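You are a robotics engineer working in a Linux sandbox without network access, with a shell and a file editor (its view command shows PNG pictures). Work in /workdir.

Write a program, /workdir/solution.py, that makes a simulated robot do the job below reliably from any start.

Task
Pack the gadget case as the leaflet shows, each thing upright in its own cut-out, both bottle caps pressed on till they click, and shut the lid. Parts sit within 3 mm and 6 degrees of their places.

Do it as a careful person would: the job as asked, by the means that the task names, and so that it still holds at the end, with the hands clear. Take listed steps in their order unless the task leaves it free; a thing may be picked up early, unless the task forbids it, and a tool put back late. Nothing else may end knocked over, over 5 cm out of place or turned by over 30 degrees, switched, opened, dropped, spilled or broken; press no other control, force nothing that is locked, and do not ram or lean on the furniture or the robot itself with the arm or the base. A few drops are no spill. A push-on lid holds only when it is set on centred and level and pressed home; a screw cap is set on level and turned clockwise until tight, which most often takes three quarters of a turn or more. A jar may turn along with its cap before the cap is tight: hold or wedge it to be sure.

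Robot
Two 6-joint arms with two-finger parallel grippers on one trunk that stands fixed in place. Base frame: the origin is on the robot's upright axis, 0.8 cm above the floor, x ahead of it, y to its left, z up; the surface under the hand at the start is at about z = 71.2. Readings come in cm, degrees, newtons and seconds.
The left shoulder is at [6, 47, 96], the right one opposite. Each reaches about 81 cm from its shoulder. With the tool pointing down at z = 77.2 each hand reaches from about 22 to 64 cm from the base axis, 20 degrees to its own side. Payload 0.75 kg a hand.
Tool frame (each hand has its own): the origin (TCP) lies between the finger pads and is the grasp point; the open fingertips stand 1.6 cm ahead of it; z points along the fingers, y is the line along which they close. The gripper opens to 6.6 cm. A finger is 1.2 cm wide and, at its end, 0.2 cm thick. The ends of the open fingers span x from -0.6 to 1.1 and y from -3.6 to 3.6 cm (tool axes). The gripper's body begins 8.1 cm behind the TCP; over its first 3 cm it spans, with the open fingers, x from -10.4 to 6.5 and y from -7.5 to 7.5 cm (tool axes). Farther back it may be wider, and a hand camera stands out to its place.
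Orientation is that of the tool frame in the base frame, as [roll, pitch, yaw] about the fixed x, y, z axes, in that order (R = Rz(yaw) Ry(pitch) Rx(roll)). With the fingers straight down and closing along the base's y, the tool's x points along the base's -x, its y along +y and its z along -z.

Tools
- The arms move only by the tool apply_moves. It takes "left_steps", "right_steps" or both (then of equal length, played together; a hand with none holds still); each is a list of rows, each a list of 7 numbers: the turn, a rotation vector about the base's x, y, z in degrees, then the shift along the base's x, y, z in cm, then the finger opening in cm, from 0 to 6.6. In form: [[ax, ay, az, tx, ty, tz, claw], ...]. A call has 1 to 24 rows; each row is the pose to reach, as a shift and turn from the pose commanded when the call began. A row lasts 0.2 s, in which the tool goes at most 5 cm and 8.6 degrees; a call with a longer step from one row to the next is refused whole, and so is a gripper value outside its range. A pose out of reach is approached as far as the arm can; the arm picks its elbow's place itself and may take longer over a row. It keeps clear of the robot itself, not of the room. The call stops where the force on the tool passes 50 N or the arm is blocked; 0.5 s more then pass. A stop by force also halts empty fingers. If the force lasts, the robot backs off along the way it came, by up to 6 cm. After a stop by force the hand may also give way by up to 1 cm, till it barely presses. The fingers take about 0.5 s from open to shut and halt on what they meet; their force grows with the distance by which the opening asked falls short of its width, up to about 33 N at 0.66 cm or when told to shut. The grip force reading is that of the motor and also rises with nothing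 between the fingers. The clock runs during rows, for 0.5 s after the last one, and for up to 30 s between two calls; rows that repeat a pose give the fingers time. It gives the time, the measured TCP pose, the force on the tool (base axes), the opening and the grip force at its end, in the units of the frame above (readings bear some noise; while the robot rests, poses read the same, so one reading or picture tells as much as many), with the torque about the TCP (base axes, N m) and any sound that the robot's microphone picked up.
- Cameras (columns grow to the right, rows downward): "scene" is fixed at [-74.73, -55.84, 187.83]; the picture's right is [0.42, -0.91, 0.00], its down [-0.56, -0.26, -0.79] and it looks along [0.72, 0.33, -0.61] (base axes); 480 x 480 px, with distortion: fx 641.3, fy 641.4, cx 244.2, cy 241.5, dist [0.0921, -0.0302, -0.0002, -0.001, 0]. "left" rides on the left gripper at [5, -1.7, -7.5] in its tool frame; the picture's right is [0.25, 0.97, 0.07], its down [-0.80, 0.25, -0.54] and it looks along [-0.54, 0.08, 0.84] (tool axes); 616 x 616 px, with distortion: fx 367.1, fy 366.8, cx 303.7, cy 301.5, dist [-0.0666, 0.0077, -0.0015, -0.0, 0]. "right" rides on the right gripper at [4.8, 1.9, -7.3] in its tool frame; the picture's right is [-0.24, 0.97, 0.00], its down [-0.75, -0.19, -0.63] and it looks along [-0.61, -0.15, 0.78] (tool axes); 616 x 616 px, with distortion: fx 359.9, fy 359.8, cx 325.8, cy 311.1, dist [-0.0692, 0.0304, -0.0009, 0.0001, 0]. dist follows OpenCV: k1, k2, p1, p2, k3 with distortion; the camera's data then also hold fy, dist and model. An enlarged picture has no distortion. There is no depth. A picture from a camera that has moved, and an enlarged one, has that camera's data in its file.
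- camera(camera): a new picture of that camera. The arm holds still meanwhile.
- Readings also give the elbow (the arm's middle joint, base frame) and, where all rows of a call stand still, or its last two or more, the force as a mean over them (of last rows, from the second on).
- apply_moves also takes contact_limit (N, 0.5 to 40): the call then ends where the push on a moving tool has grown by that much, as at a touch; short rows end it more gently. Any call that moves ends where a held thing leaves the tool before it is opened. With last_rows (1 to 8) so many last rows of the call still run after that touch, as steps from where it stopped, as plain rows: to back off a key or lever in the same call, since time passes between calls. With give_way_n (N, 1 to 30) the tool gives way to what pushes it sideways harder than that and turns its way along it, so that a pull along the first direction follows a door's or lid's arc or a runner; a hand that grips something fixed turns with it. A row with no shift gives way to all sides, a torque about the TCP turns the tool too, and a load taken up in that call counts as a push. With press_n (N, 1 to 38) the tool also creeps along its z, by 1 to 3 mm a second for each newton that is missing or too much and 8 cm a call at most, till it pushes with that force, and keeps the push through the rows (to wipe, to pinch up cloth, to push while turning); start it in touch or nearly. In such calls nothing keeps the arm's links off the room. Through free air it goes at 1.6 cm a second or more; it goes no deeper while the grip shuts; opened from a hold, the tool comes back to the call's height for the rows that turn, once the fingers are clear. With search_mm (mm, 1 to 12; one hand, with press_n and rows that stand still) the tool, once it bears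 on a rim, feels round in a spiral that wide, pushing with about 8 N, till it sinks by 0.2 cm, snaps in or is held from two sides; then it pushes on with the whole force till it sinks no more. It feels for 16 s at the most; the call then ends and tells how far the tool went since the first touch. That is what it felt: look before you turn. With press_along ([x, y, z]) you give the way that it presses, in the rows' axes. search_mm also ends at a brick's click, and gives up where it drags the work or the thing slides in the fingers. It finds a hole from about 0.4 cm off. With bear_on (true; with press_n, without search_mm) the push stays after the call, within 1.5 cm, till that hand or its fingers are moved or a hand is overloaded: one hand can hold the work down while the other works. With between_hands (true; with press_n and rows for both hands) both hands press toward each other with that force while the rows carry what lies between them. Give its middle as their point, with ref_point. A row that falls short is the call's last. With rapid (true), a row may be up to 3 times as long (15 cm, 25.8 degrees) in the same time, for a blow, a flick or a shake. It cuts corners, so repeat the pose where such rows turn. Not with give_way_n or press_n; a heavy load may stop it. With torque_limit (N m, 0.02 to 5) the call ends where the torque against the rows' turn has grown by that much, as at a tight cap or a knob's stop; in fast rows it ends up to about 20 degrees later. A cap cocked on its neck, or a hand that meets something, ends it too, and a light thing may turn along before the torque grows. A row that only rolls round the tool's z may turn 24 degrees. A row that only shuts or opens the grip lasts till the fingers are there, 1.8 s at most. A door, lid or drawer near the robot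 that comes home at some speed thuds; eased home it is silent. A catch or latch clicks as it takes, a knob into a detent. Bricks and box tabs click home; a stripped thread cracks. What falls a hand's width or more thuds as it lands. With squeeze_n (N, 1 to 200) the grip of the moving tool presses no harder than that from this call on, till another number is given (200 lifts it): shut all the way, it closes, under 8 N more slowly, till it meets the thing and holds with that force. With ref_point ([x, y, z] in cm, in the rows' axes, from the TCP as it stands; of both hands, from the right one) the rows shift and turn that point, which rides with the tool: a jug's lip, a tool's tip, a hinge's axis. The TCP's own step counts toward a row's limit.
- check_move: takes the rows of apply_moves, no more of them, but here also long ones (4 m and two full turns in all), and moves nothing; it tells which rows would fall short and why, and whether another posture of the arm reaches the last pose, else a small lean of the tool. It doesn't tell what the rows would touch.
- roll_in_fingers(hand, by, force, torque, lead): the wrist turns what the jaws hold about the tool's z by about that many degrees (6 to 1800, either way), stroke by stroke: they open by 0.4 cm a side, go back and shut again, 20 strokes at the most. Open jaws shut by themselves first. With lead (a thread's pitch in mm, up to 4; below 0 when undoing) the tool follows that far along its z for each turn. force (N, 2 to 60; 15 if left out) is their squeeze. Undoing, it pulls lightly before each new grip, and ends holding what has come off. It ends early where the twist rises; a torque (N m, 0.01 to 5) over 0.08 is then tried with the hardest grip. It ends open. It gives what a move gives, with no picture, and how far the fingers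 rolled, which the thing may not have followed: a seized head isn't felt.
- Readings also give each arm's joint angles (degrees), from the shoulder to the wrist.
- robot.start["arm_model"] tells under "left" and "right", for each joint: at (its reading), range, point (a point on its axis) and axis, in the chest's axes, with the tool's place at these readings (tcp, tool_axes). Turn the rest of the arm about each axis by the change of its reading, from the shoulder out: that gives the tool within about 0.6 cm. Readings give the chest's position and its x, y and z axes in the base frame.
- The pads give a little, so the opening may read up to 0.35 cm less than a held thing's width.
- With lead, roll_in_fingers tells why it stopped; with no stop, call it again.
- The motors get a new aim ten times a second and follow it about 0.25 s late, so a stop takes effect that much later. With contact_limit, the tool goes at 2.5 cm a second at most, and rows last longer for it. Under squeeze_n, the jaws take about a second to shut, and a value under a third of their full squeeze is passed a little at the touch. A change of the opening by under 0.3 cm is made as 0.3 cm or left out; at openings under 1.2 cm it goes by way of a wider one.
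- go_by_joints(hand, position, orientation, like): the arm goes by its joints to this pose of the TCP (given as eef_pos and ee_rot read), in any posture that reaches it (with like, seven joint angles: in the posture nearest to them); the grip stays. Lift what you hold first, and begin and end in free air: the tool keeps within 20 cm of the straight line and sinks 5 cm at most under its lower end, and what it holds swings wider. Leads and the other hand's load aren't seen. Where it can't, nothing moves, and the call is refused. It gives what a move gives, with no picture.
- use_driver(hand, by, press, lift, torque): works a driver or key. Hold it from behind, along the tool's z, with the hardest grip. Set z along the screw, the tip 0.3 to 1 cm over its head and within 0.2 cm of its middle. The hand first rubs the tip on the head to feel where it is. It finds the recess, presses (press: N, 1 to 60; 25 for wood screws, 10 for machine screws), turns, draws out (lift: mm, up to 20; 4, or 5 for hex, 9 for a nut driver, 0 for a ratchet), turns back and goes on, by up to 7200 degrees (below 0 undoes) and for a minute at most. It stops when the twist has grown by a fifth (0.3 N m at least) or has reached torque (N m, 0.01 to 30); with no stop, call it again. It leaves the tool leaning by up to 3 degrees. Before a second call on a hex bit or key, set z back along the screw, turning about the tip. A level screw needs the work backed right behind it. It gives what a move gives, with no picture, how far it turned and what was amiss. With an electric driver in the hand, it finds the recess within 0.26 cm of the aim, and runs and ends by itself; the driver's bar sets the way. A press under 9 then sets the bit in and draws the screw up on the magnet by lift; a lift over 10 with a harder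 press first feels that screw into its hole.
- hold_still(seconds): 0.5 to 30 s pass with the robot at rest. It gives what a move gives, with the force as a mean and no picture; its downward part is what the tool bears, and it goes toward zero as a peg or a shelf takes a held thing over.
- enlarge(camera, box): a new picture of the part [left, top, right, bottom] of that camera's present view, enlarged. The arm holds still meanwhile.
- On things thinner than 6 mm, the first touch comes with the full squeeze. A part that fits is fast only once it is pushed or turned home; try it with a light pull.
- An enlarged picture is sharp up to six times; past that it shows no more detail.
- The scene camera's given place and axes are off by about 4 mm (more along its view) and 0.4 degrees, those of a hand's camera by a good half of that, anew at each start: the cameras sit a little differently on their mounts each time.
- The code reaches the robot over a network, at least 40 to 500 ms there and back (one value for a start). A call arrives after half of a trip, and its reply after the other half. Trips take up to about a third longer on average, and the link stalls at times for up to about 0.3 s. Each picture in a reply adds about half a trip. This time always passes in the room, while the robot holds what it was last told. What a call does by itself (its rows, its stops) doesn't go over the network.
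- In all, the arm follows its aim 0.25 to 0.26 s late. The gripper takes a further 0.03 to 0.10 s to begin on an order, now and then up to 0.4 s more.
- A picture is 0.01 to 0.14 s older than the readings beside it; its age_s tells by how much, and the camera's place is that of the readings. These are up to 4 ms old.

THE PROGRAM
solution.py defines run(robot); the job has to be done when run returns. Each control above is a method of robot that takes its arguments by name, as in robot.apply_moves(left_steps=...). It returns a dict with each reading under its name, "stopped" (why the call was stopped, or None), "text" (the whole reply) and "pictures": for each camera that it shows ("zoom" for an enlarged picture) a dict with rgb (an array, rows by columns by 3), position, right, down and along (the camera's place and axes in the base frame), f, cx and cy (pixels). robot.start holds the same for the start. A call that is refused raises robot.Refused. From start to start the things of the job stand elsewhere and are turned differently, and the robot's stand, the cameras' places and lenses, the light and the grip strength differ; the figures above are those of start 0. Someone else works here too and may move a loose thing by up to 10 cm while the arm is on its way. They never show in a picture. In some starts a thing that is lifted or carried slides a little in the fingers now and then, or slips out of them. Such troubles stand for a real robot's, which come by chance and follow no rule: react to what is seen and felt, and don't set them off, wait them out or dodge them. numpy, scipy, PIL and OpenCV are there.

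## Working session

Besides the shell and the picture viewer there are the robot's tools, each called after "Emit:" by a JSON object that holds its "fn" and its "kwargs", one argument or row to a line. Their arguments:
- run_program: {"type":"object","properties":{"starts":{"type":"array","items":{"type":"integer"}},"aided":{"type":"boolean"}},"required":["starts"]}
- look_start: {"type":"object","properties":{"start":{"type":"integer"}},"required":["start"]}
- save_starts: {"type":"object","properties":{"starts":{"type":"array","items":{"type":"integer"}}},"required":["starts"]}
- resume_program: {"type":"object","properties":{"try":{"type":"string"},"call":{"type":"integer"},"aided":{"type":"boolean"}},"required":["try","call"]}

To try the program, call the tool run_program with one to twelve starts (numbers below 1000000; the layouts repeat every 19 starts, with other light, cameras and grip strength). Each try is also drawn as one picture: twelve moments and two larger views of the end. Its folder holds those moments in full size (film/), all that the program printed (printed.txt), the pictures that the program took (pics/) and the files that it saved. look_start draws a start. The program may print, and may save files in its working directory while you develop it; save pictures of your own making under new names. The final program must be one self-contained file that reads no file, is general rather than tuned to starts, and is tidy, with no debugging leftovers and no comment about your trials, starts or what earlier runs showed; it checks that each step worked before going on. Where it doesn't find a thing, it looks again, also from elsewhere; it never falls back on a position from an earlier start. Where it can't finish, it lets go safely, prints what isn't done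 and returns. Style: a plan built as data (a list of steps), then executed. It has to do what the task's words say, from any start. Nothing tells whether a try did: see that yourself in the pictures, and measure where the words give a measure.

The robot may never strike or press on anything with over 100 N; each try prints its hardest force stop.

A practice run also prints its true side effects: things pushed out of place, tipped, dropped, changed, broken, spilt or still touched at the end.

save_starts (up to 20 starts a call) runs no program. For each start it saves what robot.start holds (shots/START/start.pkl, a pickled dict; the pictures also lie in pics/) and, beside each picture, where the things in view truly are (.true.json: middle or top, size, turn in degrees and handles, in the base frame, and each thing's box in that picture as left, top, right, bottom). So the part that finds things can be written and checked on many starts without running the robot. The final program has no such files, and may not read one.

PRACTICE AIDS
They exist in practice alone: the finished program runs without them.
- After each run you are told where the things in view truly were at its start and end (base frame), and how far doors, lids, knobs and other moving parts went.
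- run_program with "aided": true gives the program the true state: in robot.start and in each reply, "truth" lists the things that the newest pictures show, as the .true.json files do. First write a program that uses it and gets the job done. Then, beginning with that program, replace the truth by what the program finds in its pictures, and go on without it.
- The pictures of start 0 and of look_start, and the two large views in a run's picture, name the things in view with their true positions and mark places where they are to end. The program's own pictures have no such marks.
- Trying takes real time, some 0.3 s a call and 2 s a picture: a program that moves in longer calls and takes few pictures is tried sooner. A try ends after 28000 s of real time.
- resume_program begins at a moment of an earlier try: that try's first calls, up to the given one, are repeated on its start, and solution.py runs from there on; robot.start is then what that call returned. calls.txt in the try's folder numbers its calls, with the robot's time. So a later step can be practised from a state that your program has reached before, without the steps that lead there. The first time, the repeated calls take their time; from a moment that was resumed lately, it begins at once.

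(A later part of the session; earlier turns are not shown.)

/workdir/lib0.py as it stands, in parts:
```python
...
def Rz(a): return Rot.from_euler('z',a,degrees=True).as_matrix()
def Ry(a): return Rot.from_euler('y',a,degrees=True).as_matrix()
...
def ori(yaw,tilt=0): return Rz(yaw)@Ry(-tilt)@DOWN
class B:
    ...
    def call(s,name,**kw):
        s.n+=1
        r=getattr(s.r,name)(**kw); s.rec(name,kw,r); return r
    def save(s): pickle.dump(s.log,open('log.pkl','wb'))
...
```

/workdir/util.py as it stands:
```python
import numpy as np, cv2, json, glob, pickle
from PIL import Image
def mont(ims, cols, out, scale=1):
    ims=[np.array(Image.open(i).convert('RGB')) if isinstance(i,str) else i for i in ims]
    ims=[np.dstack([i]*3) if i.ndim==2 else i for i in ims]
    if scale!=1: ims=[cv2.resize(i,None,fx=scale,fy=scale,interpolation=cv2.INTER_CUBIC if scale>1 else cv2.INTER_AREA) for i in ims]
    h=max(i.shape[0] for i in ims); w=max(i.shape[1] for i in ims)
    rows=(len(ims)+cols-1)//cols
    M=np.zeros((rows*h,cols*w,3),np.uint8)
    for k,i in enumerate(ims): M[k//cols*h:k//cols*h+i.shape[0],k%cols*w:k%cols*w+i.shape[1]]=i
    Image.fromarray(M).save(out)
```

View /workdir/tmp/a.png

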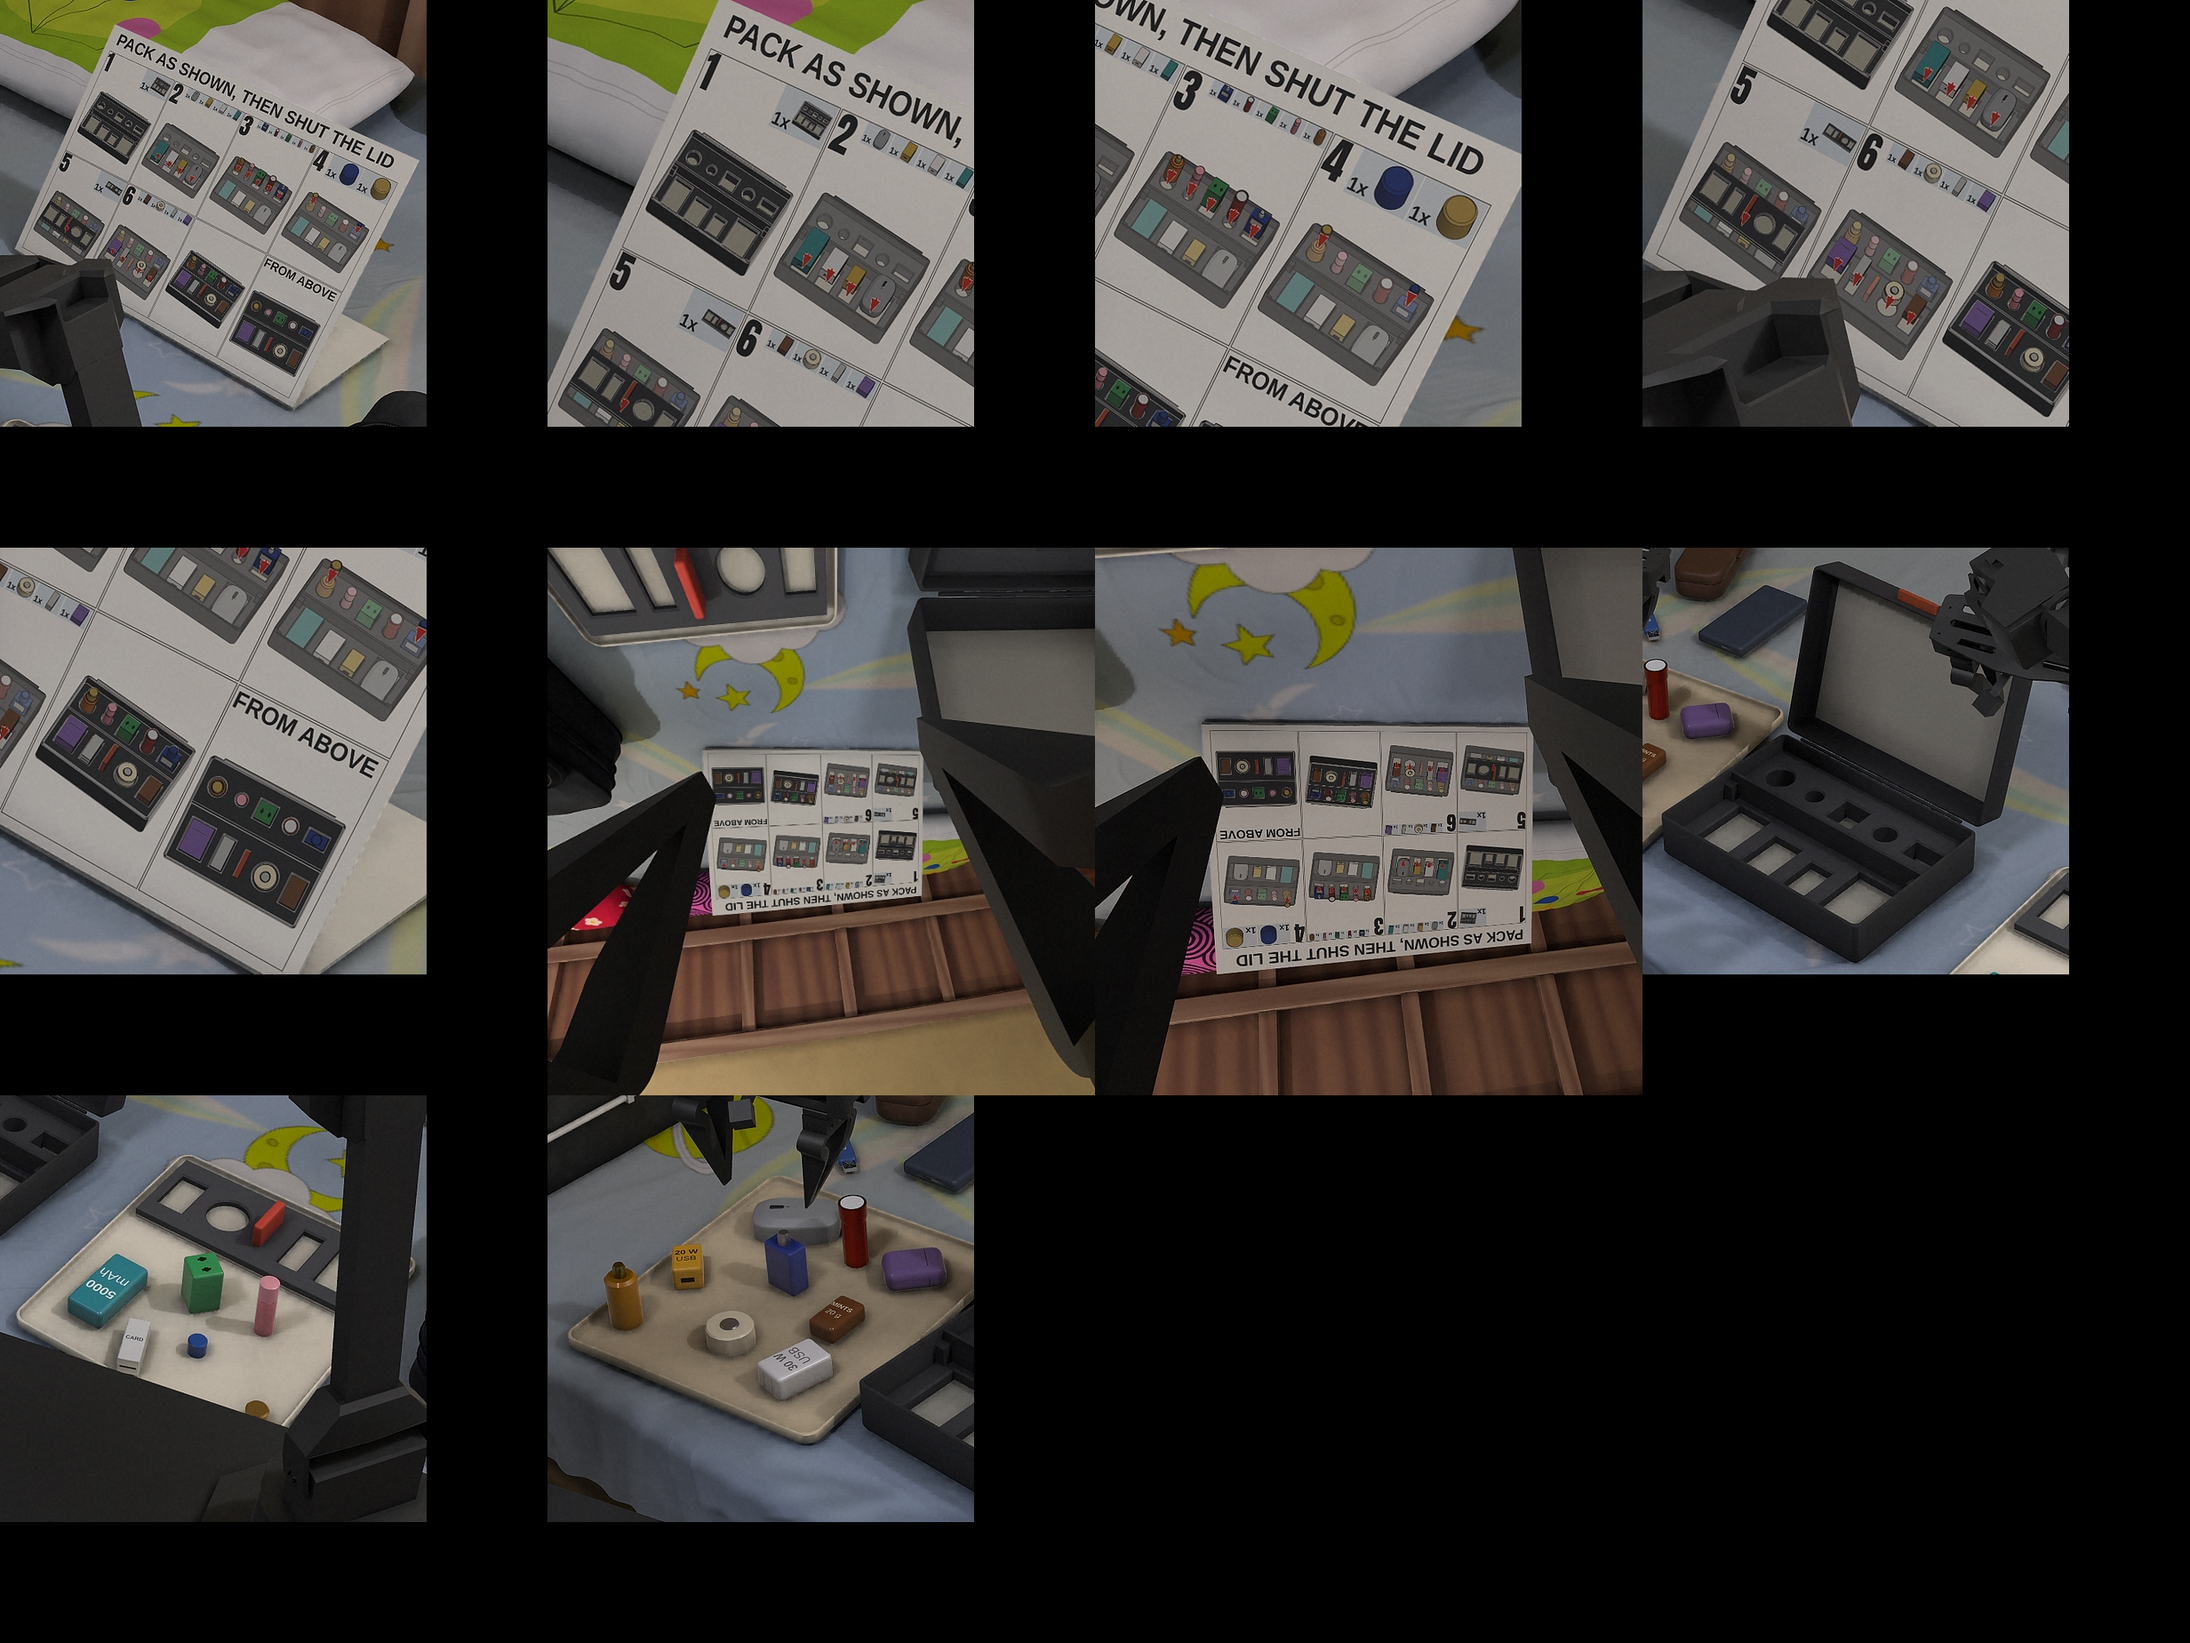

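View /workdir/tmp/b.png

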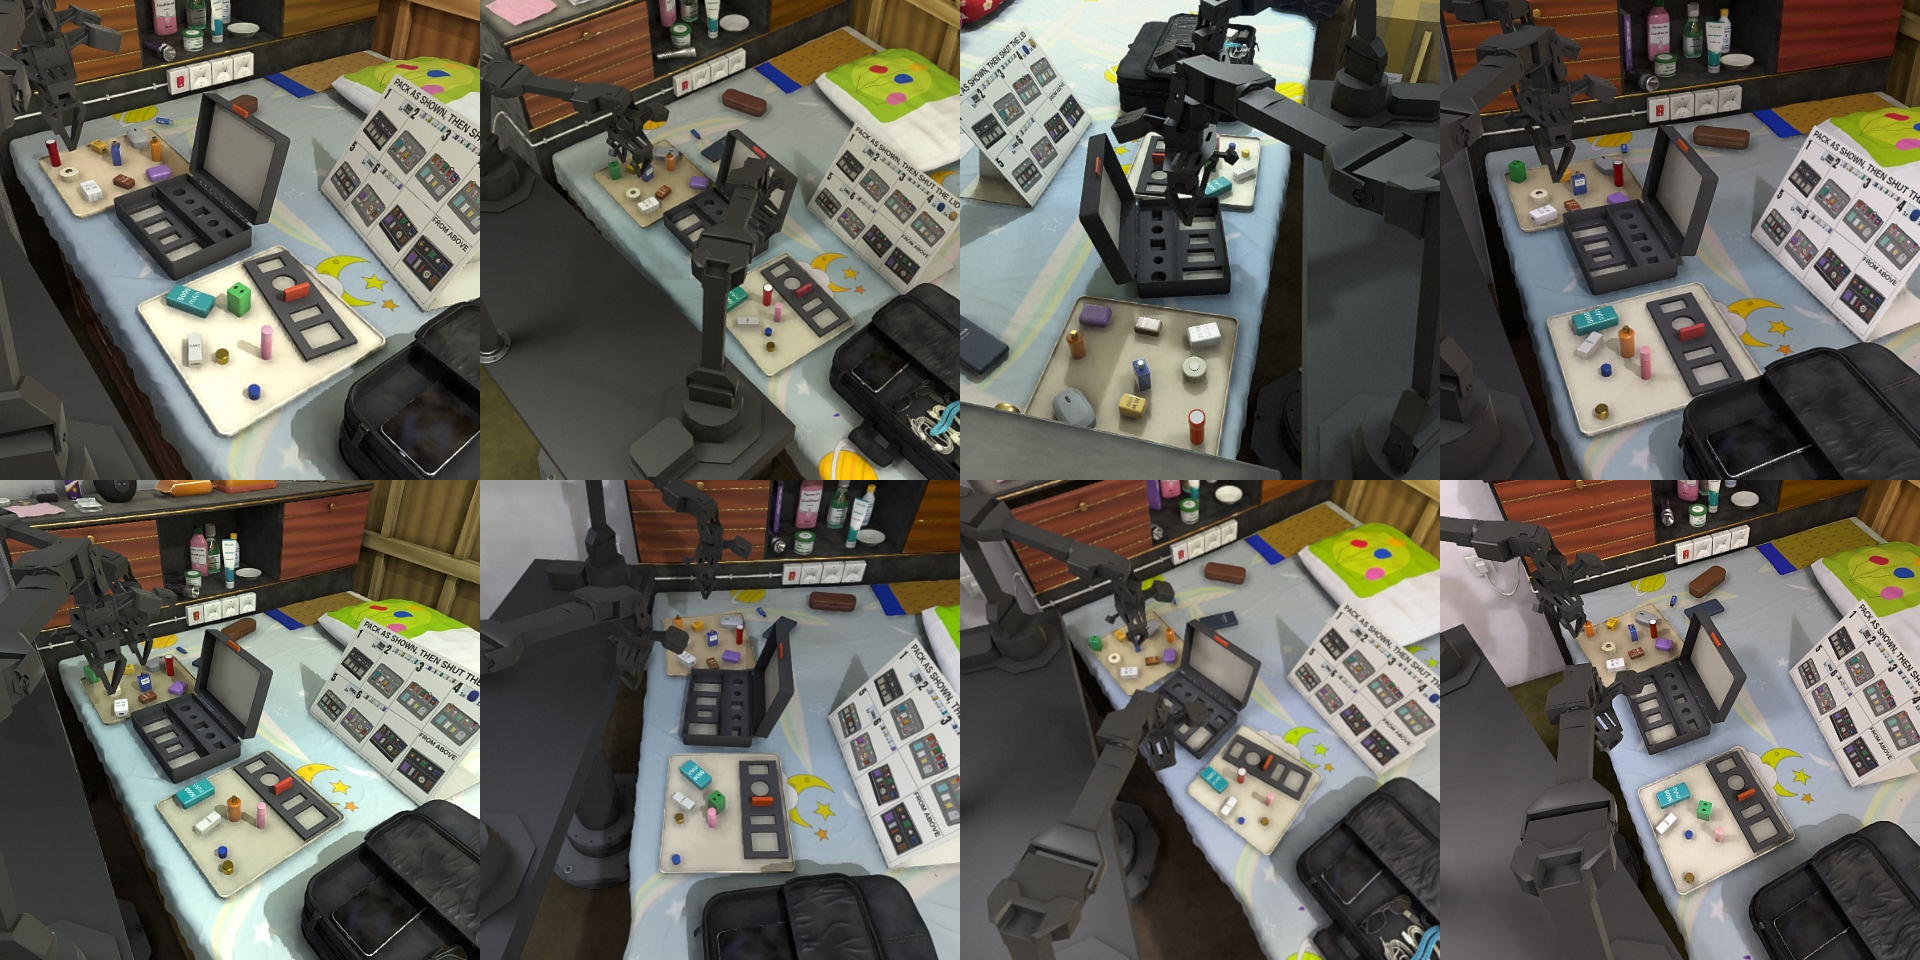

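```bash
cd /workdir; rm tmp/*.png; for i in 0 2 3 4 11; do echo $i: $(ls runs/004_start$i runs/004_start$i/pics); done; cat runs/004_start3/printed.txt; df -h . | tail -1; du -sh runs
```

```text
0: runs/004_start0: calls.txt film film.png log.pkl pics printed.txt solution.py runs/004_start0/pics: 000_left.json 000_left.png 000_right.json 000_right.png 000_scene.json 000_scene.png 003_right.json 003_right.png 004_zoom.json 004_zoom.png 005_zoom.json 005_zoom.png 008_right.json 008_right.png
2: runs/004_start2: calls.txt film film.png log.pkl pics printed.txt solution.py runs/004_start2/pics: 000_left.json 000_left.png 000_right.json 000_right.png 000_scene.json 000_scene.png 003_right.json 003_right.png 004_zoom.json 004_zoom.png 005_zoom.json 005_zoom.png 008_right.json 008_right.png
3: runs/004_start3: calls.txt film film.png log.pkl pics printed.txt solution.py runs/004_start3/pics: 000_left.json 000_left.png 000_right.json 000_right.png 000_scene.json 000_scene.png 004_right.json 004_right.png 005_zoom.json 005_zoom.png 006_zoom.json 006_zoom.png 008_right.json 008_right.png
4: runs/004_start4: calls.txt film film.png log.pkl pics printed.txt solution.py runs/004_start4/pics: 000_left.json 000_left.png 000_right.json 000_right.png 000_scene.json 000_scene.png 003_right.json 003_right.png 004_zoom.json 004_zoom.png 005_zoom.json 005_zoom.png 008_right.json 008_right.png
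11: runs/004_start11: calls.txt film film.png log.pkl pics printed.txt solution.py runs/004_start11/pics: 000_left.json 000_left.png 000_right.json 000_right.png 000_scene.json 000_scene.png 003_right.json 003_right.png 004_zoom.json 004_zoom.png 005_zoom.json 005_zoom.png 008_right.json 008_right.png
/dev/vda        252G  1.5G   80G   2% /
90M	runs
```

```bash
cd /workdir; cat runs/004_start0/calls.txt; python3 -c "
from util import *
L=lambda f:np.array(Image.open(f).convert('RGB'))
mont([L(sorted(glob.glob(f'runs/004_start{i}/pics/*_zoom.png'))[0])[::-1,::-1][130:480,50:566] for i in range(12)],3,'tmp/a.png')
mont([L(sorted(glob.glob(f'runs/004_start{i}/pics/*_right.png'))[-1])[::-1,::-1][200:616] for i in range(12)],3,'tmp/b.png',0.8)
"
```

```text
1 1.8 s apply_moves
2 4.5 s apply_moves
3 4.6 s camera
4 4.7 s enlarge
5 4.8 s enlarge
6 6.3 s apply_moves
7 6.4 s camera
```

View /workdir/tmp/a.png

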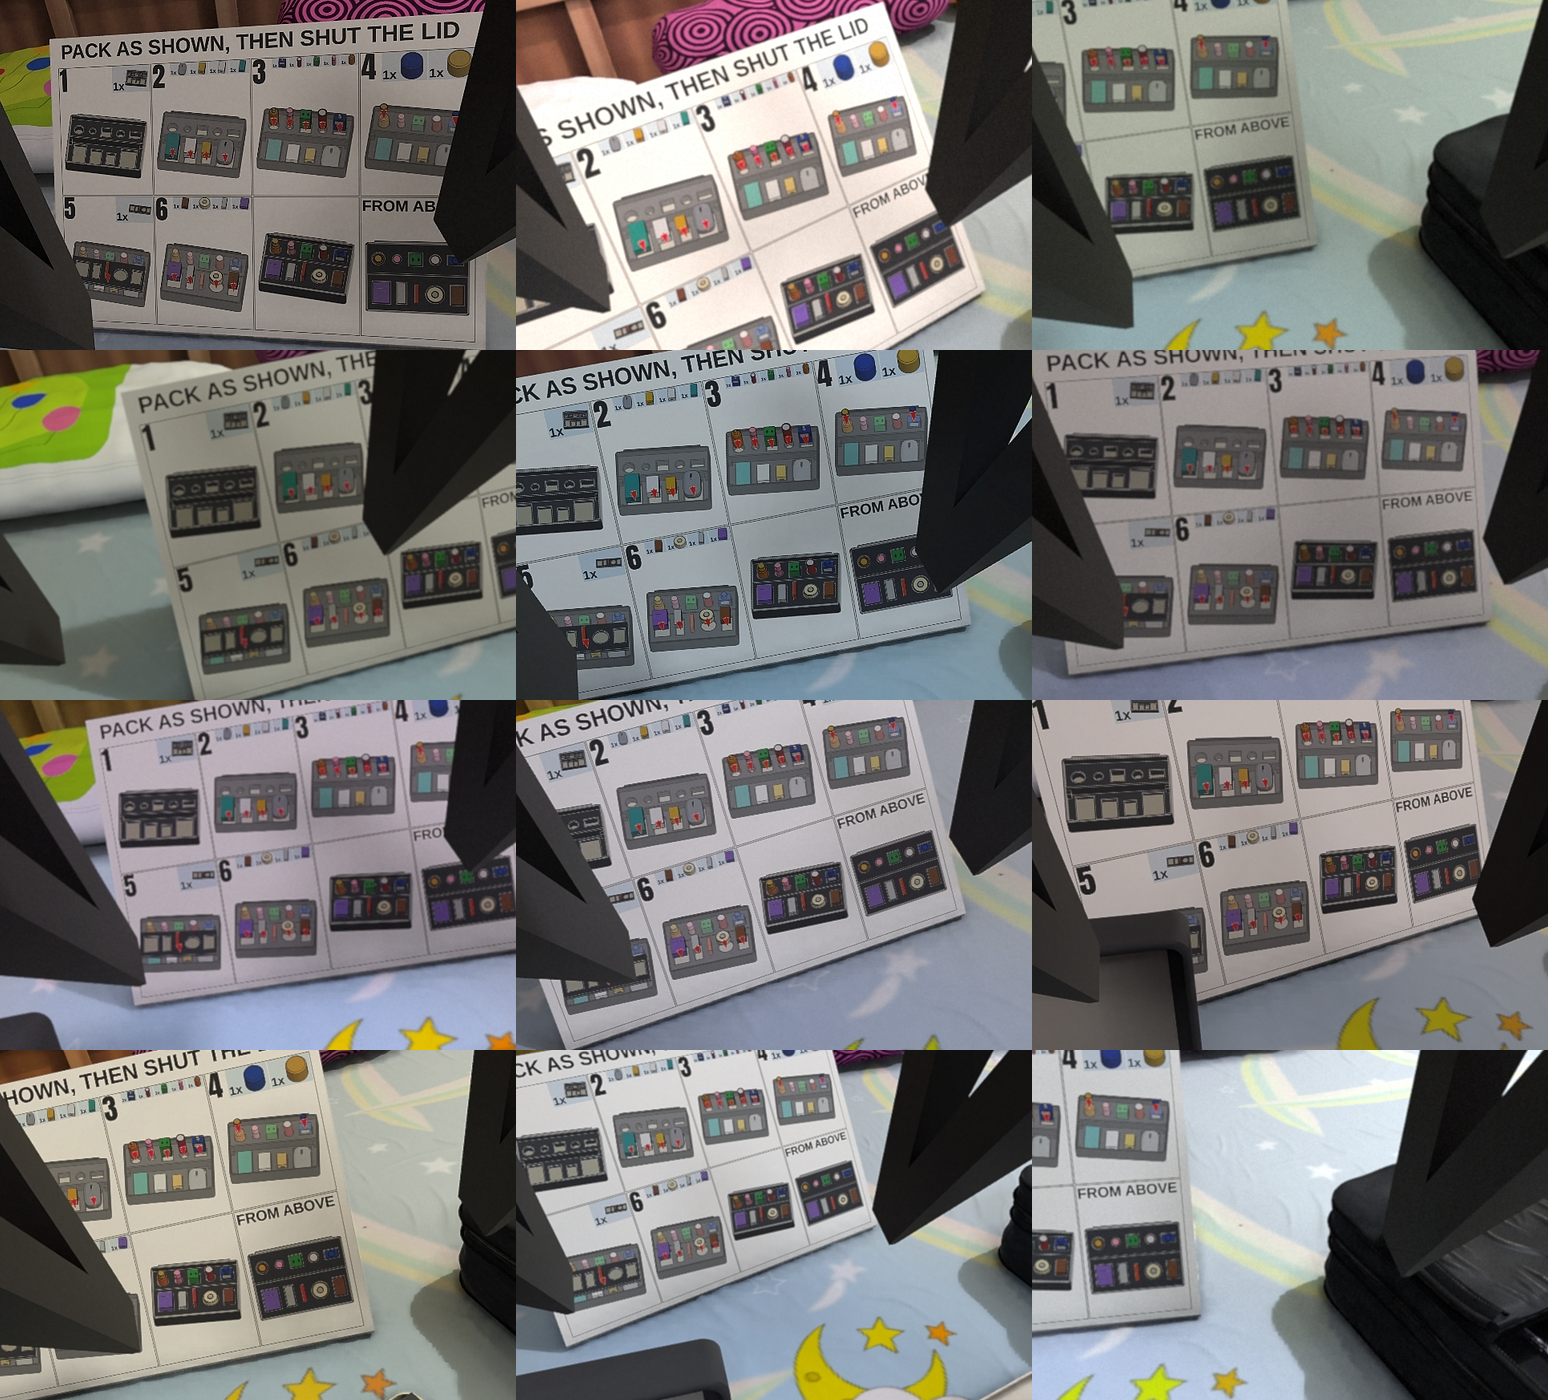

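View /workdir/tmp/b.png

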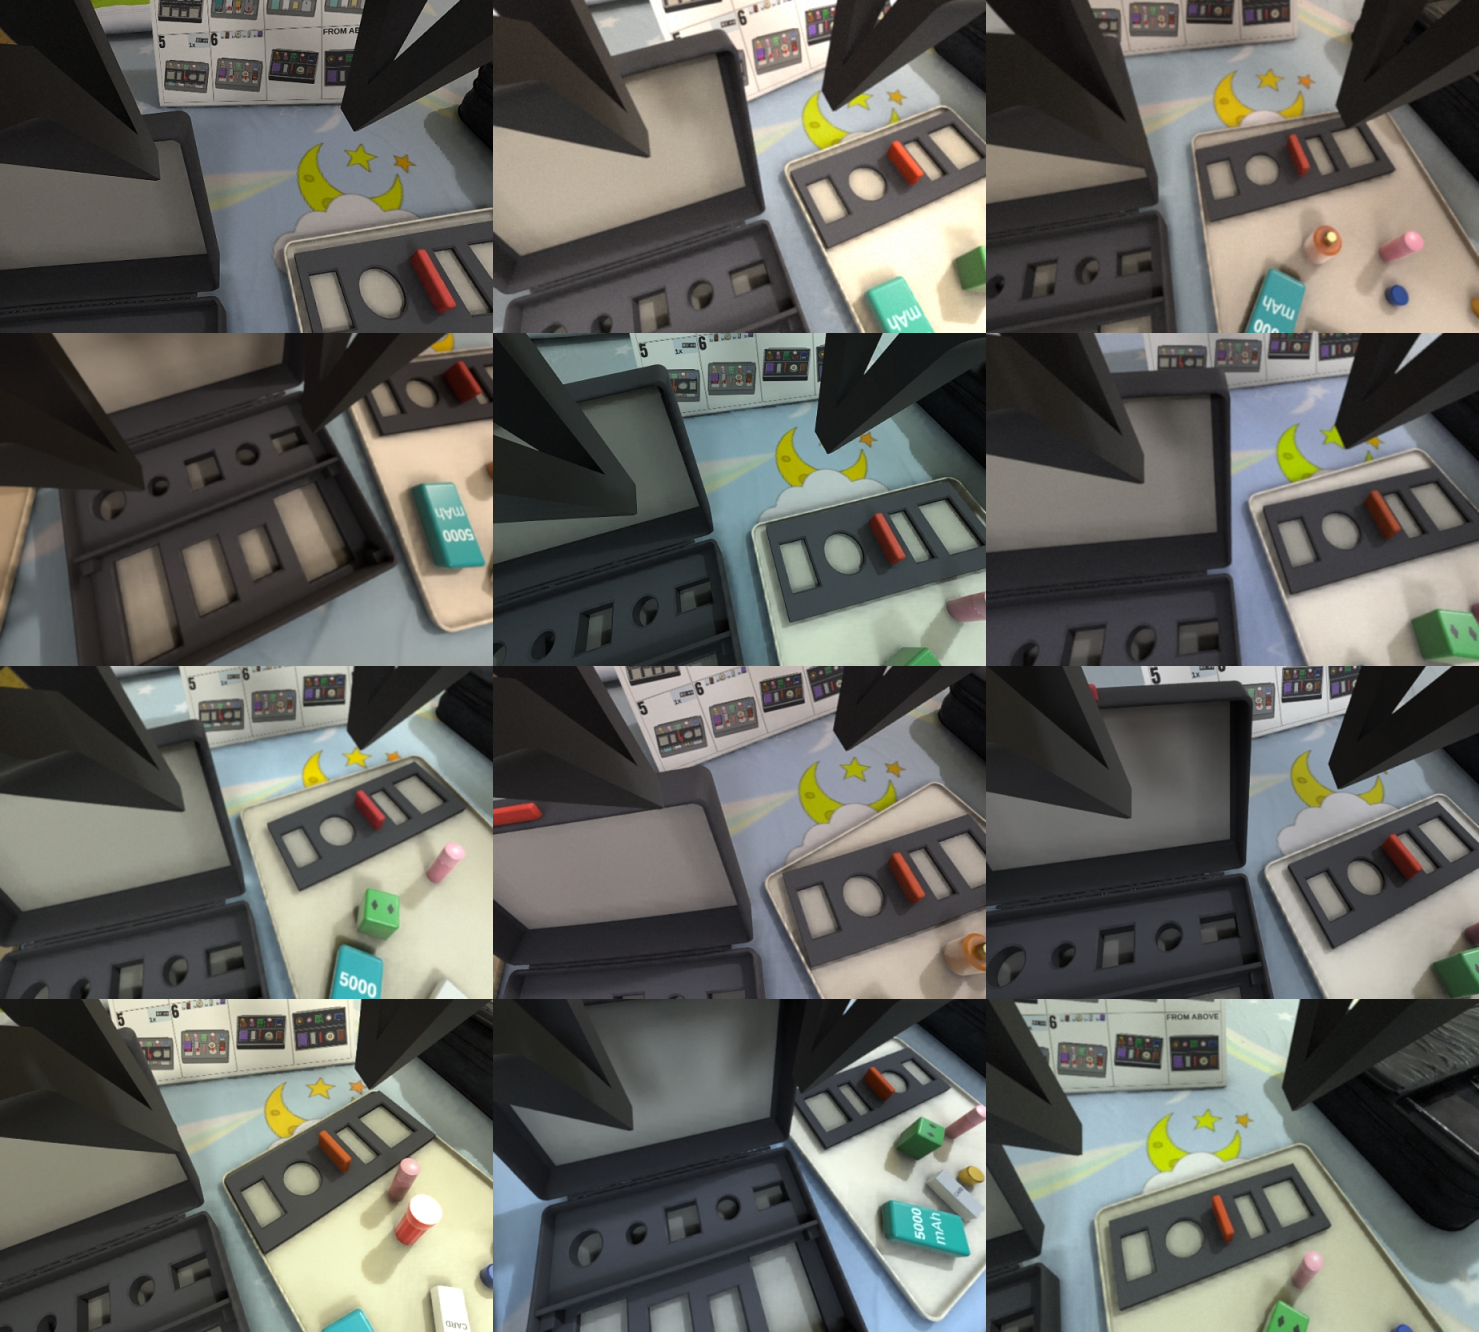

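```bash
cd /workdir; cat runs/004_start*/printed.txt; python3 -c "
from util import *
np.set_printoptions(precision=2,suppress=True)
for s in (0,11):
  L=pickle.load(open(f'runs/004_start{s}/log.pkl','rb'))
  for l in L:
    if l['call']=='apply_moves': print(l['n'],{k:(len(v),np.array(v[-1])) for k,v in l['kw'].items()}, l['r']['t'],l['r']['right_eef_pos'],l['r']['right_ee_rot'],l['r']['left_eef_pos'],l['r']['left_ee_rot'])
  print(L[-2]['r']['text'])
from lib0 import *
for s in range(20):
  class R: start=pickle.load(open(f'shots/{s}/start.pkl','rb'))
  b=B(R)
  print(s,b.mount['left'][0],b.mount['left'][1][:,2],b.cams['left']['f'],b.mount['right'][0],b.mount['right'][1][:,2],b.cams['right']['f'],b.cams['scene']['position'],b.cams['scene']['f'],b.st['left_eef_pos'],b.st['right_eef_pos'],R.start['arm_model']['left']['point'][1])
"
```

```text
1 {'left_steps': (6, array([-0.9 , -1.  ,  0.11, -1.4 , 19.47,  0.43,  6.6 ]))} 1.8 [28.39, -4.07, 92.72] [-178.8, -0.7, -179.7] [35.15, 39.88, 102.02] [-179.7, -0.2, -179.8]
2 {'right_steps': (11, array([  1.26, -20.59,  -0.19,  26.57, -17.92,  13.28,   6.6 ]))} 4.5 [55.01, -21.78, 106.02] [179.4, 19.2, -179.9] [35.1, 39.88, 101.98] [-179.7, -0.3, -179.9]
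6 {'right_steps': (11, array([  4.19,  29.8 , -15.63,  -4.98,  27.91, -13.91,   6.6 ]))} 6.3 [53.62, -13.59, 102.22] [178.1, 11.5, 175.1] [35.1, 39.88, 101.98] [-179.6, -0.2, -179.9]
t: 6.3
left_eef_pos: [35.1, 39.88, 101.98]
left_ee_rot: [-179.6, -0.2, -179.9]
left_wrist_force: [5.9, -1.9, 2.4]
left_torque: [0.05, 0.04, 0.05]
left_grip_width: 6.6
left_grasp_force: 0.0
left_joint angles: [13.5, -10.5, 0.0, 109.4, 0.4, 81.4, 13.4]
left_elbow: [6.4, 46.89, 126.61]
right_eef_pos: [53.62, -13.59, 102.22]
right_ee_rot: [178.1, 11.5, 175.1]
right_wrist_force: [0.9, 0.4, 1.6]
right_torque: [-0.08, 0.05, 0.09]
right_grip_width: 6.6
right_grasp_force: 0.0
right_joint angles: [37.2, 51.1, 0.0, 16.2, -6.4, 102.8, 39.9]
right_elbow: [27.59, -30.59, 110.2]
right hand out of reach, approached as far as the arm can: row 4 (row 4: the arm is stretched; short by 3.2 cm and 3.0 degrees)
right joints allow a turn about the tool's z of: [130.0, -210.0]
chest position: [-0.0, 0.0, 96.0]
chest axes: [[1.0, 0.0, 0.0], [0.0, 1.0, 0.0], [0.0, 0.0, 1.0]]
1 {'left_steps': (3, array([-0.5 , -1.1 ,  0.  , -2.78,  8.46,  3.53,  6.6 ]))} 1.3 [34.61, -6.07, 101.81] [-178.8, -0.8, -179.5] [35.33, 39.79, 102.01] [-179.9, -0.1, -179.7]
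2 {'right_steps': (9, array([  1.28, -20.79,  -0.29,  20.41, -15.96,   4.19,   6.6 ]))} 3.9 [54.81, -21.78, 106.13] [179.6, 19.3, 180.0] [35.25, 39.8, 102.02] [-179.9, -0.2, -179.8]
6 {'right_steps': (12, array([ -2.88,  29.91,  10.75,  -4.84,  34.8 , -11.89,   6.6 ]))} 6.8 [53.94, -14.54, 103.36] [-179.7, 13.1, -177.0] [35.25, 39.81, 102.03] [-179.9, -0.2, -179.8]
t: 6.8
left_eef_pos: [35.25, 39.81, 102.03]
left_ee_rot: [-179.9, -0.2, -179.8]
left_wrist_force: [5.6, -2.0, 1.1]
left_torque: [0.05, -0.05, 0.08]
left_grip_width: 6.6
left_grasp_force: 0.1
left_joint angles: [13.7, -10.2, 0.0, 109.0, 0.2, 81.4, 13.9]
left_elbow: [6.49, 46.91, 126.6]
right_eef_pos: [53.94, -14.54, 103.36]
right_ee_rot: [-179.7, 13.1, -177.0]
right_wrist_force: [-7.4, -5.7, -2.8]
right_torque: [-0.05, -0.07, 0.1]
right_grip_width: 6.6
right_grasp_force: 0.0
right_joint angles: [36.7, 48.2, 0.0, 19.7, -7.6, 101.2, 31.5]
right_elbow: [27.11, -31.29, 111.59]
right hand out of reach, approached as far as the arm can: row 3 (row 3: the arm is stretched; short by 2.1 cm and 2.0 degrees)
right joints allow a turn about the tool's z of: [140.0, -200.0]
chest position: [-0.02, -0.01, 96.0]
chest axes: [[1.0, 0.0, 0.0], [0.0, 1.0, 0.0], [0.0, 0.0, 1.0]]
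0 [ 5.02 -1.81 -7.49] [-0.54  0.08  0.84] 367.1 [ 4.86  1.96 -7.34] [-0.61 -0.15  0.78] 359.9 [-74.73 -55.84 187.83] 641.3 [36.4, 20.53, 101.57] [28.43, -4.08, 92.72] [6.0, 47.0, 0.0]
1 [ 5.38 -1.52 -7.08] [-0.51  0.12  0.85] 398.4 [ 5.49  1.56 -7.3 ] [-0.55 -0.17  0.82] 375.2 [ 43.8  -69.86 162.15] 421.7 [45.1, 35.19, 101.65] [27.84, -7.46, 102.5] [6.0, 47.0, 0.0]
2 [ 5.02 -1.93 -7.24] [-0.6  0.1  0.8] 397.1 [ 4.6   1.43 -7.22] [-0.58 -0.12  0.8 ] 366.1 [ -56.84 -145.45  210.05] 660.8 [39.03, 14.65, 97.16] [38.88, -14.8, 95.72] [6.0, 47.0, 0.0]
3 [ 4.79 -0.97 -7.09] [-0.58  0.13  0.8 ] 331.5 [ 5.35  1.12 -7.28] [-0.55 -0.16  0.82] 340.1 [-11.18  79.36 230.29] 635.0 [34.96, 4.21, 95.76] [39.67, -41.22, 103.89] [6.0, 47.0, 0.0]
4 [ 5.47 -1.63 -7.19] [-0.58  0.19  0.79] 368.3 [ 4.67  0.77 -6.96] [-0.58 -0.14  0.8 ] 328.7 [ -34.79 -106.03  200.51] 654.2 [45.16, 26.35, 95.04] [34.08, -8.59, 96.56] [6.0, 47.0, 0.0]
5 [ 5.02 -1.31 -7.29] [-0.55  0.14  0.82] 357.7 [ 4.6   1.22 -7.07] [-0.57 -0.13  0.81] 373.9 [-13.9  -54.7  198.51] 456.3 [37.38, 18.67, 98.92] [28.1, -5.91, 92.8] [6.0, 47.0, 0.0]
6 [ 5.49 -1.93 -7.47] [-0.65  0.11  0.75] 370.6 [ 5.17  2.02 -7.28] [-0.57 -0.13  0.81] 354.0 [ 29.32 -69.91 157.11] 418.3 [36.62, 20.1, 103.24] [27.7, -7.9, 106.18] [6.0, 47.0, 0.0]
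7 [ 5.35 -1.65 -7.22] [-0.57  0.09  0.82] 347.5 [ 5.07  1.74 -7.07] [-0.52 -0.16  0.84] 347.4 [-43.06  97.46 202.7 ] 667.4 [33.23, 11.93, 99.36] [33.14, -12.13, 99.65] [6.0, 47.0, 0.0]
8 [ 5.47 -2.15 -7.47] [-0.54  0.08  0.84] 376.6 [ 4.82  1.38 -7.43] [-0.5  -0.16  0.85] 390.2 [  47.36 -120.63  164.42] 548.9 [34.08, 9.19, 98.07] [35.88, -21.28, 99.77] [6.0, 47.0, 0.0]
9 [ 5.54 -0.98 -7.03] [-0.58  0.22  0.78] 389.7 [ 4.93  1.53 -7.02] [-0.58 -0.08  0.81] 363.9 [ 32.83  82.31 145.53] 444.0 [33.21, 11.91, 101.87] [30.8, -17.27, 105.09] [6.0, 47.0, 0.0]
10 [ 5.08 -1.46 -7.4 ] [-0.54  0.14  0.83] 327.8 [ 5.6   1.77 -7.49] [-0.54 -0.21  0.82] 335.9 [  37.12 -131.91  212.52] 660.8 [32.46, 14.25, 102.73] [34.91, -22.87, 99.02] [6.0, 47.0, 0.0]
11 [ 4.91 -1.99 -7.06] [-0.62  0.14  0.77] 400.2 [ 4.91  0.9  -6.98] [-0.53 -0.2   0.83] 379.7 [-27.12 -74.53 166.46] 545.0 [37.78, 31.54, 98.47] [34.59, -6.04, 101.81] [6.0, 47.0, 0.0]
12 [ 4.97 -1.09 -7.24] [-0.6   0.12  0.79] 374.9 [ 4.9   1.39 -7.38] [-0.57 -0.19  0.8 ] 328.9 [  7.76 -80.72 141.27] 524.2 [32.48, 14.03, 101.88] [27.59, -8.17, 104.78] [6.0, 47.0, 0.0]
13 [ 4.7  -1.28 -7.23] [-0.55  0.08  0.83] 419.9 [ 5.06  1.36 -7.02] [-0.53 -0.18  0.83] 352.5 [-34.07 -97.49 212.31] 647.7 [27.67, 8.65, 105.37] [38.49, -23.83, 98.83] [6.0, 47.0, 0.0]
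14 [ 4.39 -1.31 -6.94] [-0.63  0.15  0.76] 377.1 [ 5.34  1.57 -7.27] [-0.6  -0.21  0.77] 340.1 [ 27.36  82.52 154.62] 544.1 [36.93, 19.53, 102.53] [38.55, -15.72, 97.41] [6.0, 47.0, 0.0]
15 [ 5.43 -1.43 -7.11] [-0.54  0.12  0.83] 429.1 [ 5.05  1.73 -7.49] [-0.55 -0.15  0.82] 303.9 [   8.66 -110.93  154.94] 647.7 [33.85, 10.13, 103.96] [31.24, -16.43, 105.56] [6.0, 47.0, 0.0]
16 [ 4.71 -1.16 -6.98] [-0.62  0.2   0.76] 409.6 [ 4.67  1.42 -7.03] [-0.63 -0.19  0.75] 388.7 [ 18.09 -76.48 144.56] 418.1 [38.97, 15.04, 96.42] [26.7, -11.04, 106.55] [6.0, 47.0, 0.0]
17 [ 4.82 -1.12 -7.51] [-0.59  0.11  0.8 ] 363.5 [ 5.22  1.02 -7.18] [-0.64 -0.13  0.75] 379.9 [ 52.16 -70.11 154.78] 393.8 [40.4, 28.2, 95.5] [28.26, -5.17, 92.85] [6.0, 47.0, 0.0]
18 [ 5.27 -1.37 -7.35] [-0.56  0.14  0.82] 364.5 [ 4.78  1.91 -7.15] [-0.53 -0.2   0.82] 387.3 [ 32.16 -44.82 170.6 ] 364.2 [37.25, 26.28, 98.17] [33.94, -9.16, 97.06] [6.0, 47.0, 0.0]
19 [ 5.09 -1.29 -6.98] [-0.61  0.13  0.79] 341.8 [ 4.98  1.75 -6.89] [-0.55 -0.15  0.82] 400.2 [ 17.5  -48.21 162.62] 375.3 [36.16, 20.94, 101.95] [28.36, -4.4, 92.74] [6.0, 47.0, 0.0]
```

```bash
cd /workdir
cat >> lib0.py <<'E'
L1=np.hypot(30,5.955); A1=np.degrees(np.arctan2(5.955,30)); L2=30.; L3=19.974
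SH={'left':np.array([6.,47,96]),'right':np.array([6.,-47,96])}; SG={'left':-1,'right':1}
def fk(h,q):
    s=SG[h]; R=Rz(s*q[0]); p=SH[h]+R@Ry(q[1]+A1)@[0,0,L1]
    R=R@Ry(q[1]+q[2]); p=p+R@[0,0,L2]
    R=R@Rz(s*q[3])@Ry(q[4])@Rz(s*q[5])
    return p+R@[0,0,L3],R
def ik(h,p,R):
    s=SG[h]; w=np.array(p)-R[:,2]*L3-SH[h]; d=np.linalg.norm(w)
    if d>L1+L2-0.15: return None
    az=np.degrees(np.arctan2(w[1],w[0])); el=np.degrees(np.arctan2(np.hypot(*w[:2]),w[2]))
    a=el-np.degrees(np.arccos((L1**2+d*d-L2**2)/(2*L1*d))); b=el+np.degrees(np.arccos((L2**2+d*d-L1**2)/(2*L2*d)))
    e=Rot.from_matrix((Rz(az)@Ry(b)).T@R).as_euler('ZYZ',degrees=True)
    return np.array([s*az,a-A1,b-a+A1,s*e[0],e[1],s*e[2]])
def goq(b,h,q,claw=None,hold=0,sp=1.,**kw):
    q0=ik(h,*b.cmd[h]); q=np.array(q,float)
    if claw is not None: b.claw[h]=claw
    n=1
    while True:
        P=[fk(h,q0+(q-q0)*i/n) for i in range(n+1)]
        if all(np.linalg.norm(P[i+1][0]-P[i][0])<4*sp and np.degrees(Rot.from_matrix(P[i+1][1]@P[i][1].T).magnitude())<8.3*sp for i in range(n)): break
        n+=1
    P=P[1:]+[P[-1]]*hold
    for k in range(0,len(P),24):
        p0,R0=b.cmd[h]
        rows=[[*Rot.from_matrix(R@R0.T).as_rotvec(degrees=True),*(p-p0),b.claw[h]] for p,R in P[k:k+24]]
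        b.cmd[h]=P[k:k+24][-1]
        r=b.call('apply_moves',**{h+'_steps':np.array(rows).tolist()},**kw)
        if r['stopped'] or 'out of reach' in r['text']: print('STOP',b.n,r['stopped'],[l for l in r['text'].split('\n') if 'reach' in l])
    return r
def gop(b,h,p,R,**kw): return goq(b,h,ik(h,p,R),**kw)
_rec=B.rec
def rec(s,name,kw,r):
    _rec(s,name,kw,r)
    for c,p in r.get('pictures',{}).items(): s.log[-1]['r']['pictures'][c]['png']=cv2.imencode('.png',p['rgb'])[1]
B.rec=rec
E
python3 -c "
from lib0 import *
np.set_printoptions(precision=3,suppress=True)
for s in range(3):
  d=pickle.load(open(f'shots/{s}/start.pkl','rb'))
  for h in SH:
    m=d['arm_model'][h]; q=np.delete(m['at'],2); p,R=fk(h,q); print(R.T@(p-m['tcp']),Rot.from_matrix(R.T@np.array(m['tool_axes']).T).as_rotvec(degrees=True), ik(h,p,R)-q)
"
cat lib0.py > solution.py; cat >> solution.py <<'E'
def run(robot):
    b=B(robot)
    print(robot.check_move(right_steps=[[0,0,0,0,0,0,6.6]])['text'])
    print(robot.check_move(right_steps=[[0,0,0,50,0,0,6.6]])['text'])
    h='right'
    p,R=np.array([44.,-2,86]),ori(0,25)
    r=b.call('go_by_joints',hand=h,position=p.tolist(),orientation=Rot.from_matrix(R).as_euler('xyz',degrees=True).tolist()); print(r['text'])
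    b.cmd[h]=(p,R)
    q0=ik(h,p,R)
    b.call('hold_still',seconds=1); b.call('hold_still',seconds=3)
    for j,st in enumerate([.1,.1,.15,.3,.3,.4]):
        for k in [1,2,3,4,5,6,7,8,7,6,5,4,3,2,1,0,-1,-2,-3,-4,-3,-2,-1,0]:
            q=q0.copy(); q[j]+=k*st; goq(b,h,q)
    rng=np.random.default_rng(0)
    for i in range(40):
        gop(b,h,p+rng.normal(0,.6,3),Rot.from_rotvec(rng.normal(0,1.5,3),degrees=True).as_matrix()@R)
        if i%4==0: b.call('hold_still',seconds=.5); b.call('hold_still',seconds=2)
    b.save()
E
```

```text
[  1.672   1.553 -95.975] [-0.004 -0.039 -0.05 ] [ 0. -0. -0. -0.  0.  0.]
[  1.132  -2.06  -95.974] [-0.003 -0.042  0.048] [-0.  0. -0. -0.  0.  0.]
[  1.978   0.682 -95.971] [-0.001 -0.052 -0.04 ] [ 0.  0.  0. -0. -0.  0.]
[  1.161  -2.156 -95.969] [ 0.002 -0.038  0.053] [ 0.  0.  0. -0. -0.  0.]
[  1.625   1.618 -95.978] [-0.006 -0.035 -0.047] [ 0. -0.  0. -0. -0. -0.]
[  1.539  -1.733 -95.981] [ 0.005 -0.038  0.042] [ 0. -0.  0. -0.  0.  0.]
```

Emit:
{"fn": "run_program", "kwargs": {
  "starts": [0]
}}

```text
start 0: the program ran to its end; ended at 186 s after 209 calls; force stops 0; side effects: none; picture: runs/005_start0/film.png
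truly, at the start (base frame, cm): gadget case middle [50.7, 5.5, 73.6], turned -106.0 degrees; foam insert middle [50.4, -29.2, 73.5], turned 77.0 degrees; mini battery bank middle [36.4, -17.9, 72.7], turned 75.0 degrees; folding charger middle [48.1, 27.9, 72.8], turned 65.0 degrees; fast charger middle [57.0, 44.4, 72.8], turned -58.0 degrees; travel mouse middle [67.6, 39.4, 72.9], turned 24.0 degrees; cologne bottle middle [49.1, 45.8, 74.7], turned -40.0 degrees; lip balm middle [38.7, -32.6, 74.7], turned 17.0 degrees; travel adaptor middle [39.7, -26.0, 74.1], turned 37.0 degrees; mini flashlight middle [65.6, 31.9, 74.8], turned 80.0 degrees; body mist bottle middle [59.7, 35.6, 74.5], turned 74.0 degrees; earbud case middle [65.3, 25.8, 72.7], turned -145.0 degrees; card reader middle [30.8, -22.6, 72.5], turned -81.0 degrees; cable reel middle [50.3, 35.8, 72.7], turned -65.0 degrees; mint tin middle [56.0, 28.4, 72.5], turned -100.0 degrees; cologne cap middle [27.8, -35.3, 72.4], turned 114.0 degrees
truly, at the end (base frame, cm): gadget case middle [50.7, 5.5, 73.6], turned -106.0 degrees; foam insert middle [50.4, -29.2, 73.5], turned 77.0 degrees; mini battery bank middle [36.4, -17.9, 72.7], turned 75.0 degrees; folding charger middle [48.1, 27.9, 72.8], turned 65.0 degrees; fast charger middle [57.0, 44.4, 72.8], turned -58.0 degrees; travel mouse middle [67.6, 39.4, 72.9], turned 24.0 degrees; cologne bottle middle [49.1, 45.8, 74.7], turned -40.0 degrees; lip balm middle [38.7, -32.6, 74.7], turned 17.0 degrees; travel adaptor middle [39.7, -26.0, 74.1], turned 37.0 degrees; mini flashlight middle [65.6, 31.9, 74.8], turned 80.0 degrees; body mist bottle middle [59.7, 35.6, 74.5], turned 74.0 degrees; earbud case middle [65.3, 25.8, 72.7], turned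 -145.0 degrees; card reader middle [30.8, -22.6, 72.5], turned -81.0 degrees; cable reel middle [50.3, 35.8, 72.7], turned -65.0 degrees; mint tin middle [56.0, 28.4, 72.5], turned -100.0 degrees; cologne cap middle [27.8, -35.3, 72.4], turned 114.0 degrees
every row is in reach
right hand would fall short: row 1 (row 1: the arm is stretched; short by 33.7 cm and 0.0 degrees; no clear posture reaches the last pose from here)
t: 1.4
left_eef_pos: [36.36, 20.55, 101.57]
left_ee_rot: [179.0, -1.1, 179.9]
left_wrist_force: [-3.2, 2.2, -0.9]
left_torque: [-0.08, -0.07, -0.05]
left_grip_width: 6.6
left_grasp_force: 0.0
left_joint angles: [41.1, 9.7, 0.0, 86.1, -0.1, 85.7, 40.9]
left_elbow: [14.21, 39.79, 124.6]
right_eef_pos: [43.51, -2.56, 84.78]
right_ee_rot: [-178.4, 23.5, -179.4]
right_wrist_force: [-4.8, -8.1, 0.4]
right_torque: [-0.05, 0.09, -0.01]
right_grip_width: 6.6
right_grasp_force: 0.1
right_joint angles: [56.7, 45.0, 0.0, 64.2, -23.4, 60.6, 66.1]
right_elbow: [20.01, -25.7, 113.0]
chest position: [-0.0, 0.0, 96.0]
chest axes: [[1.0, 0.0, 0.0], [0.0, 1.0, 0.0], [0.0, 0.0, 1.0]]
```

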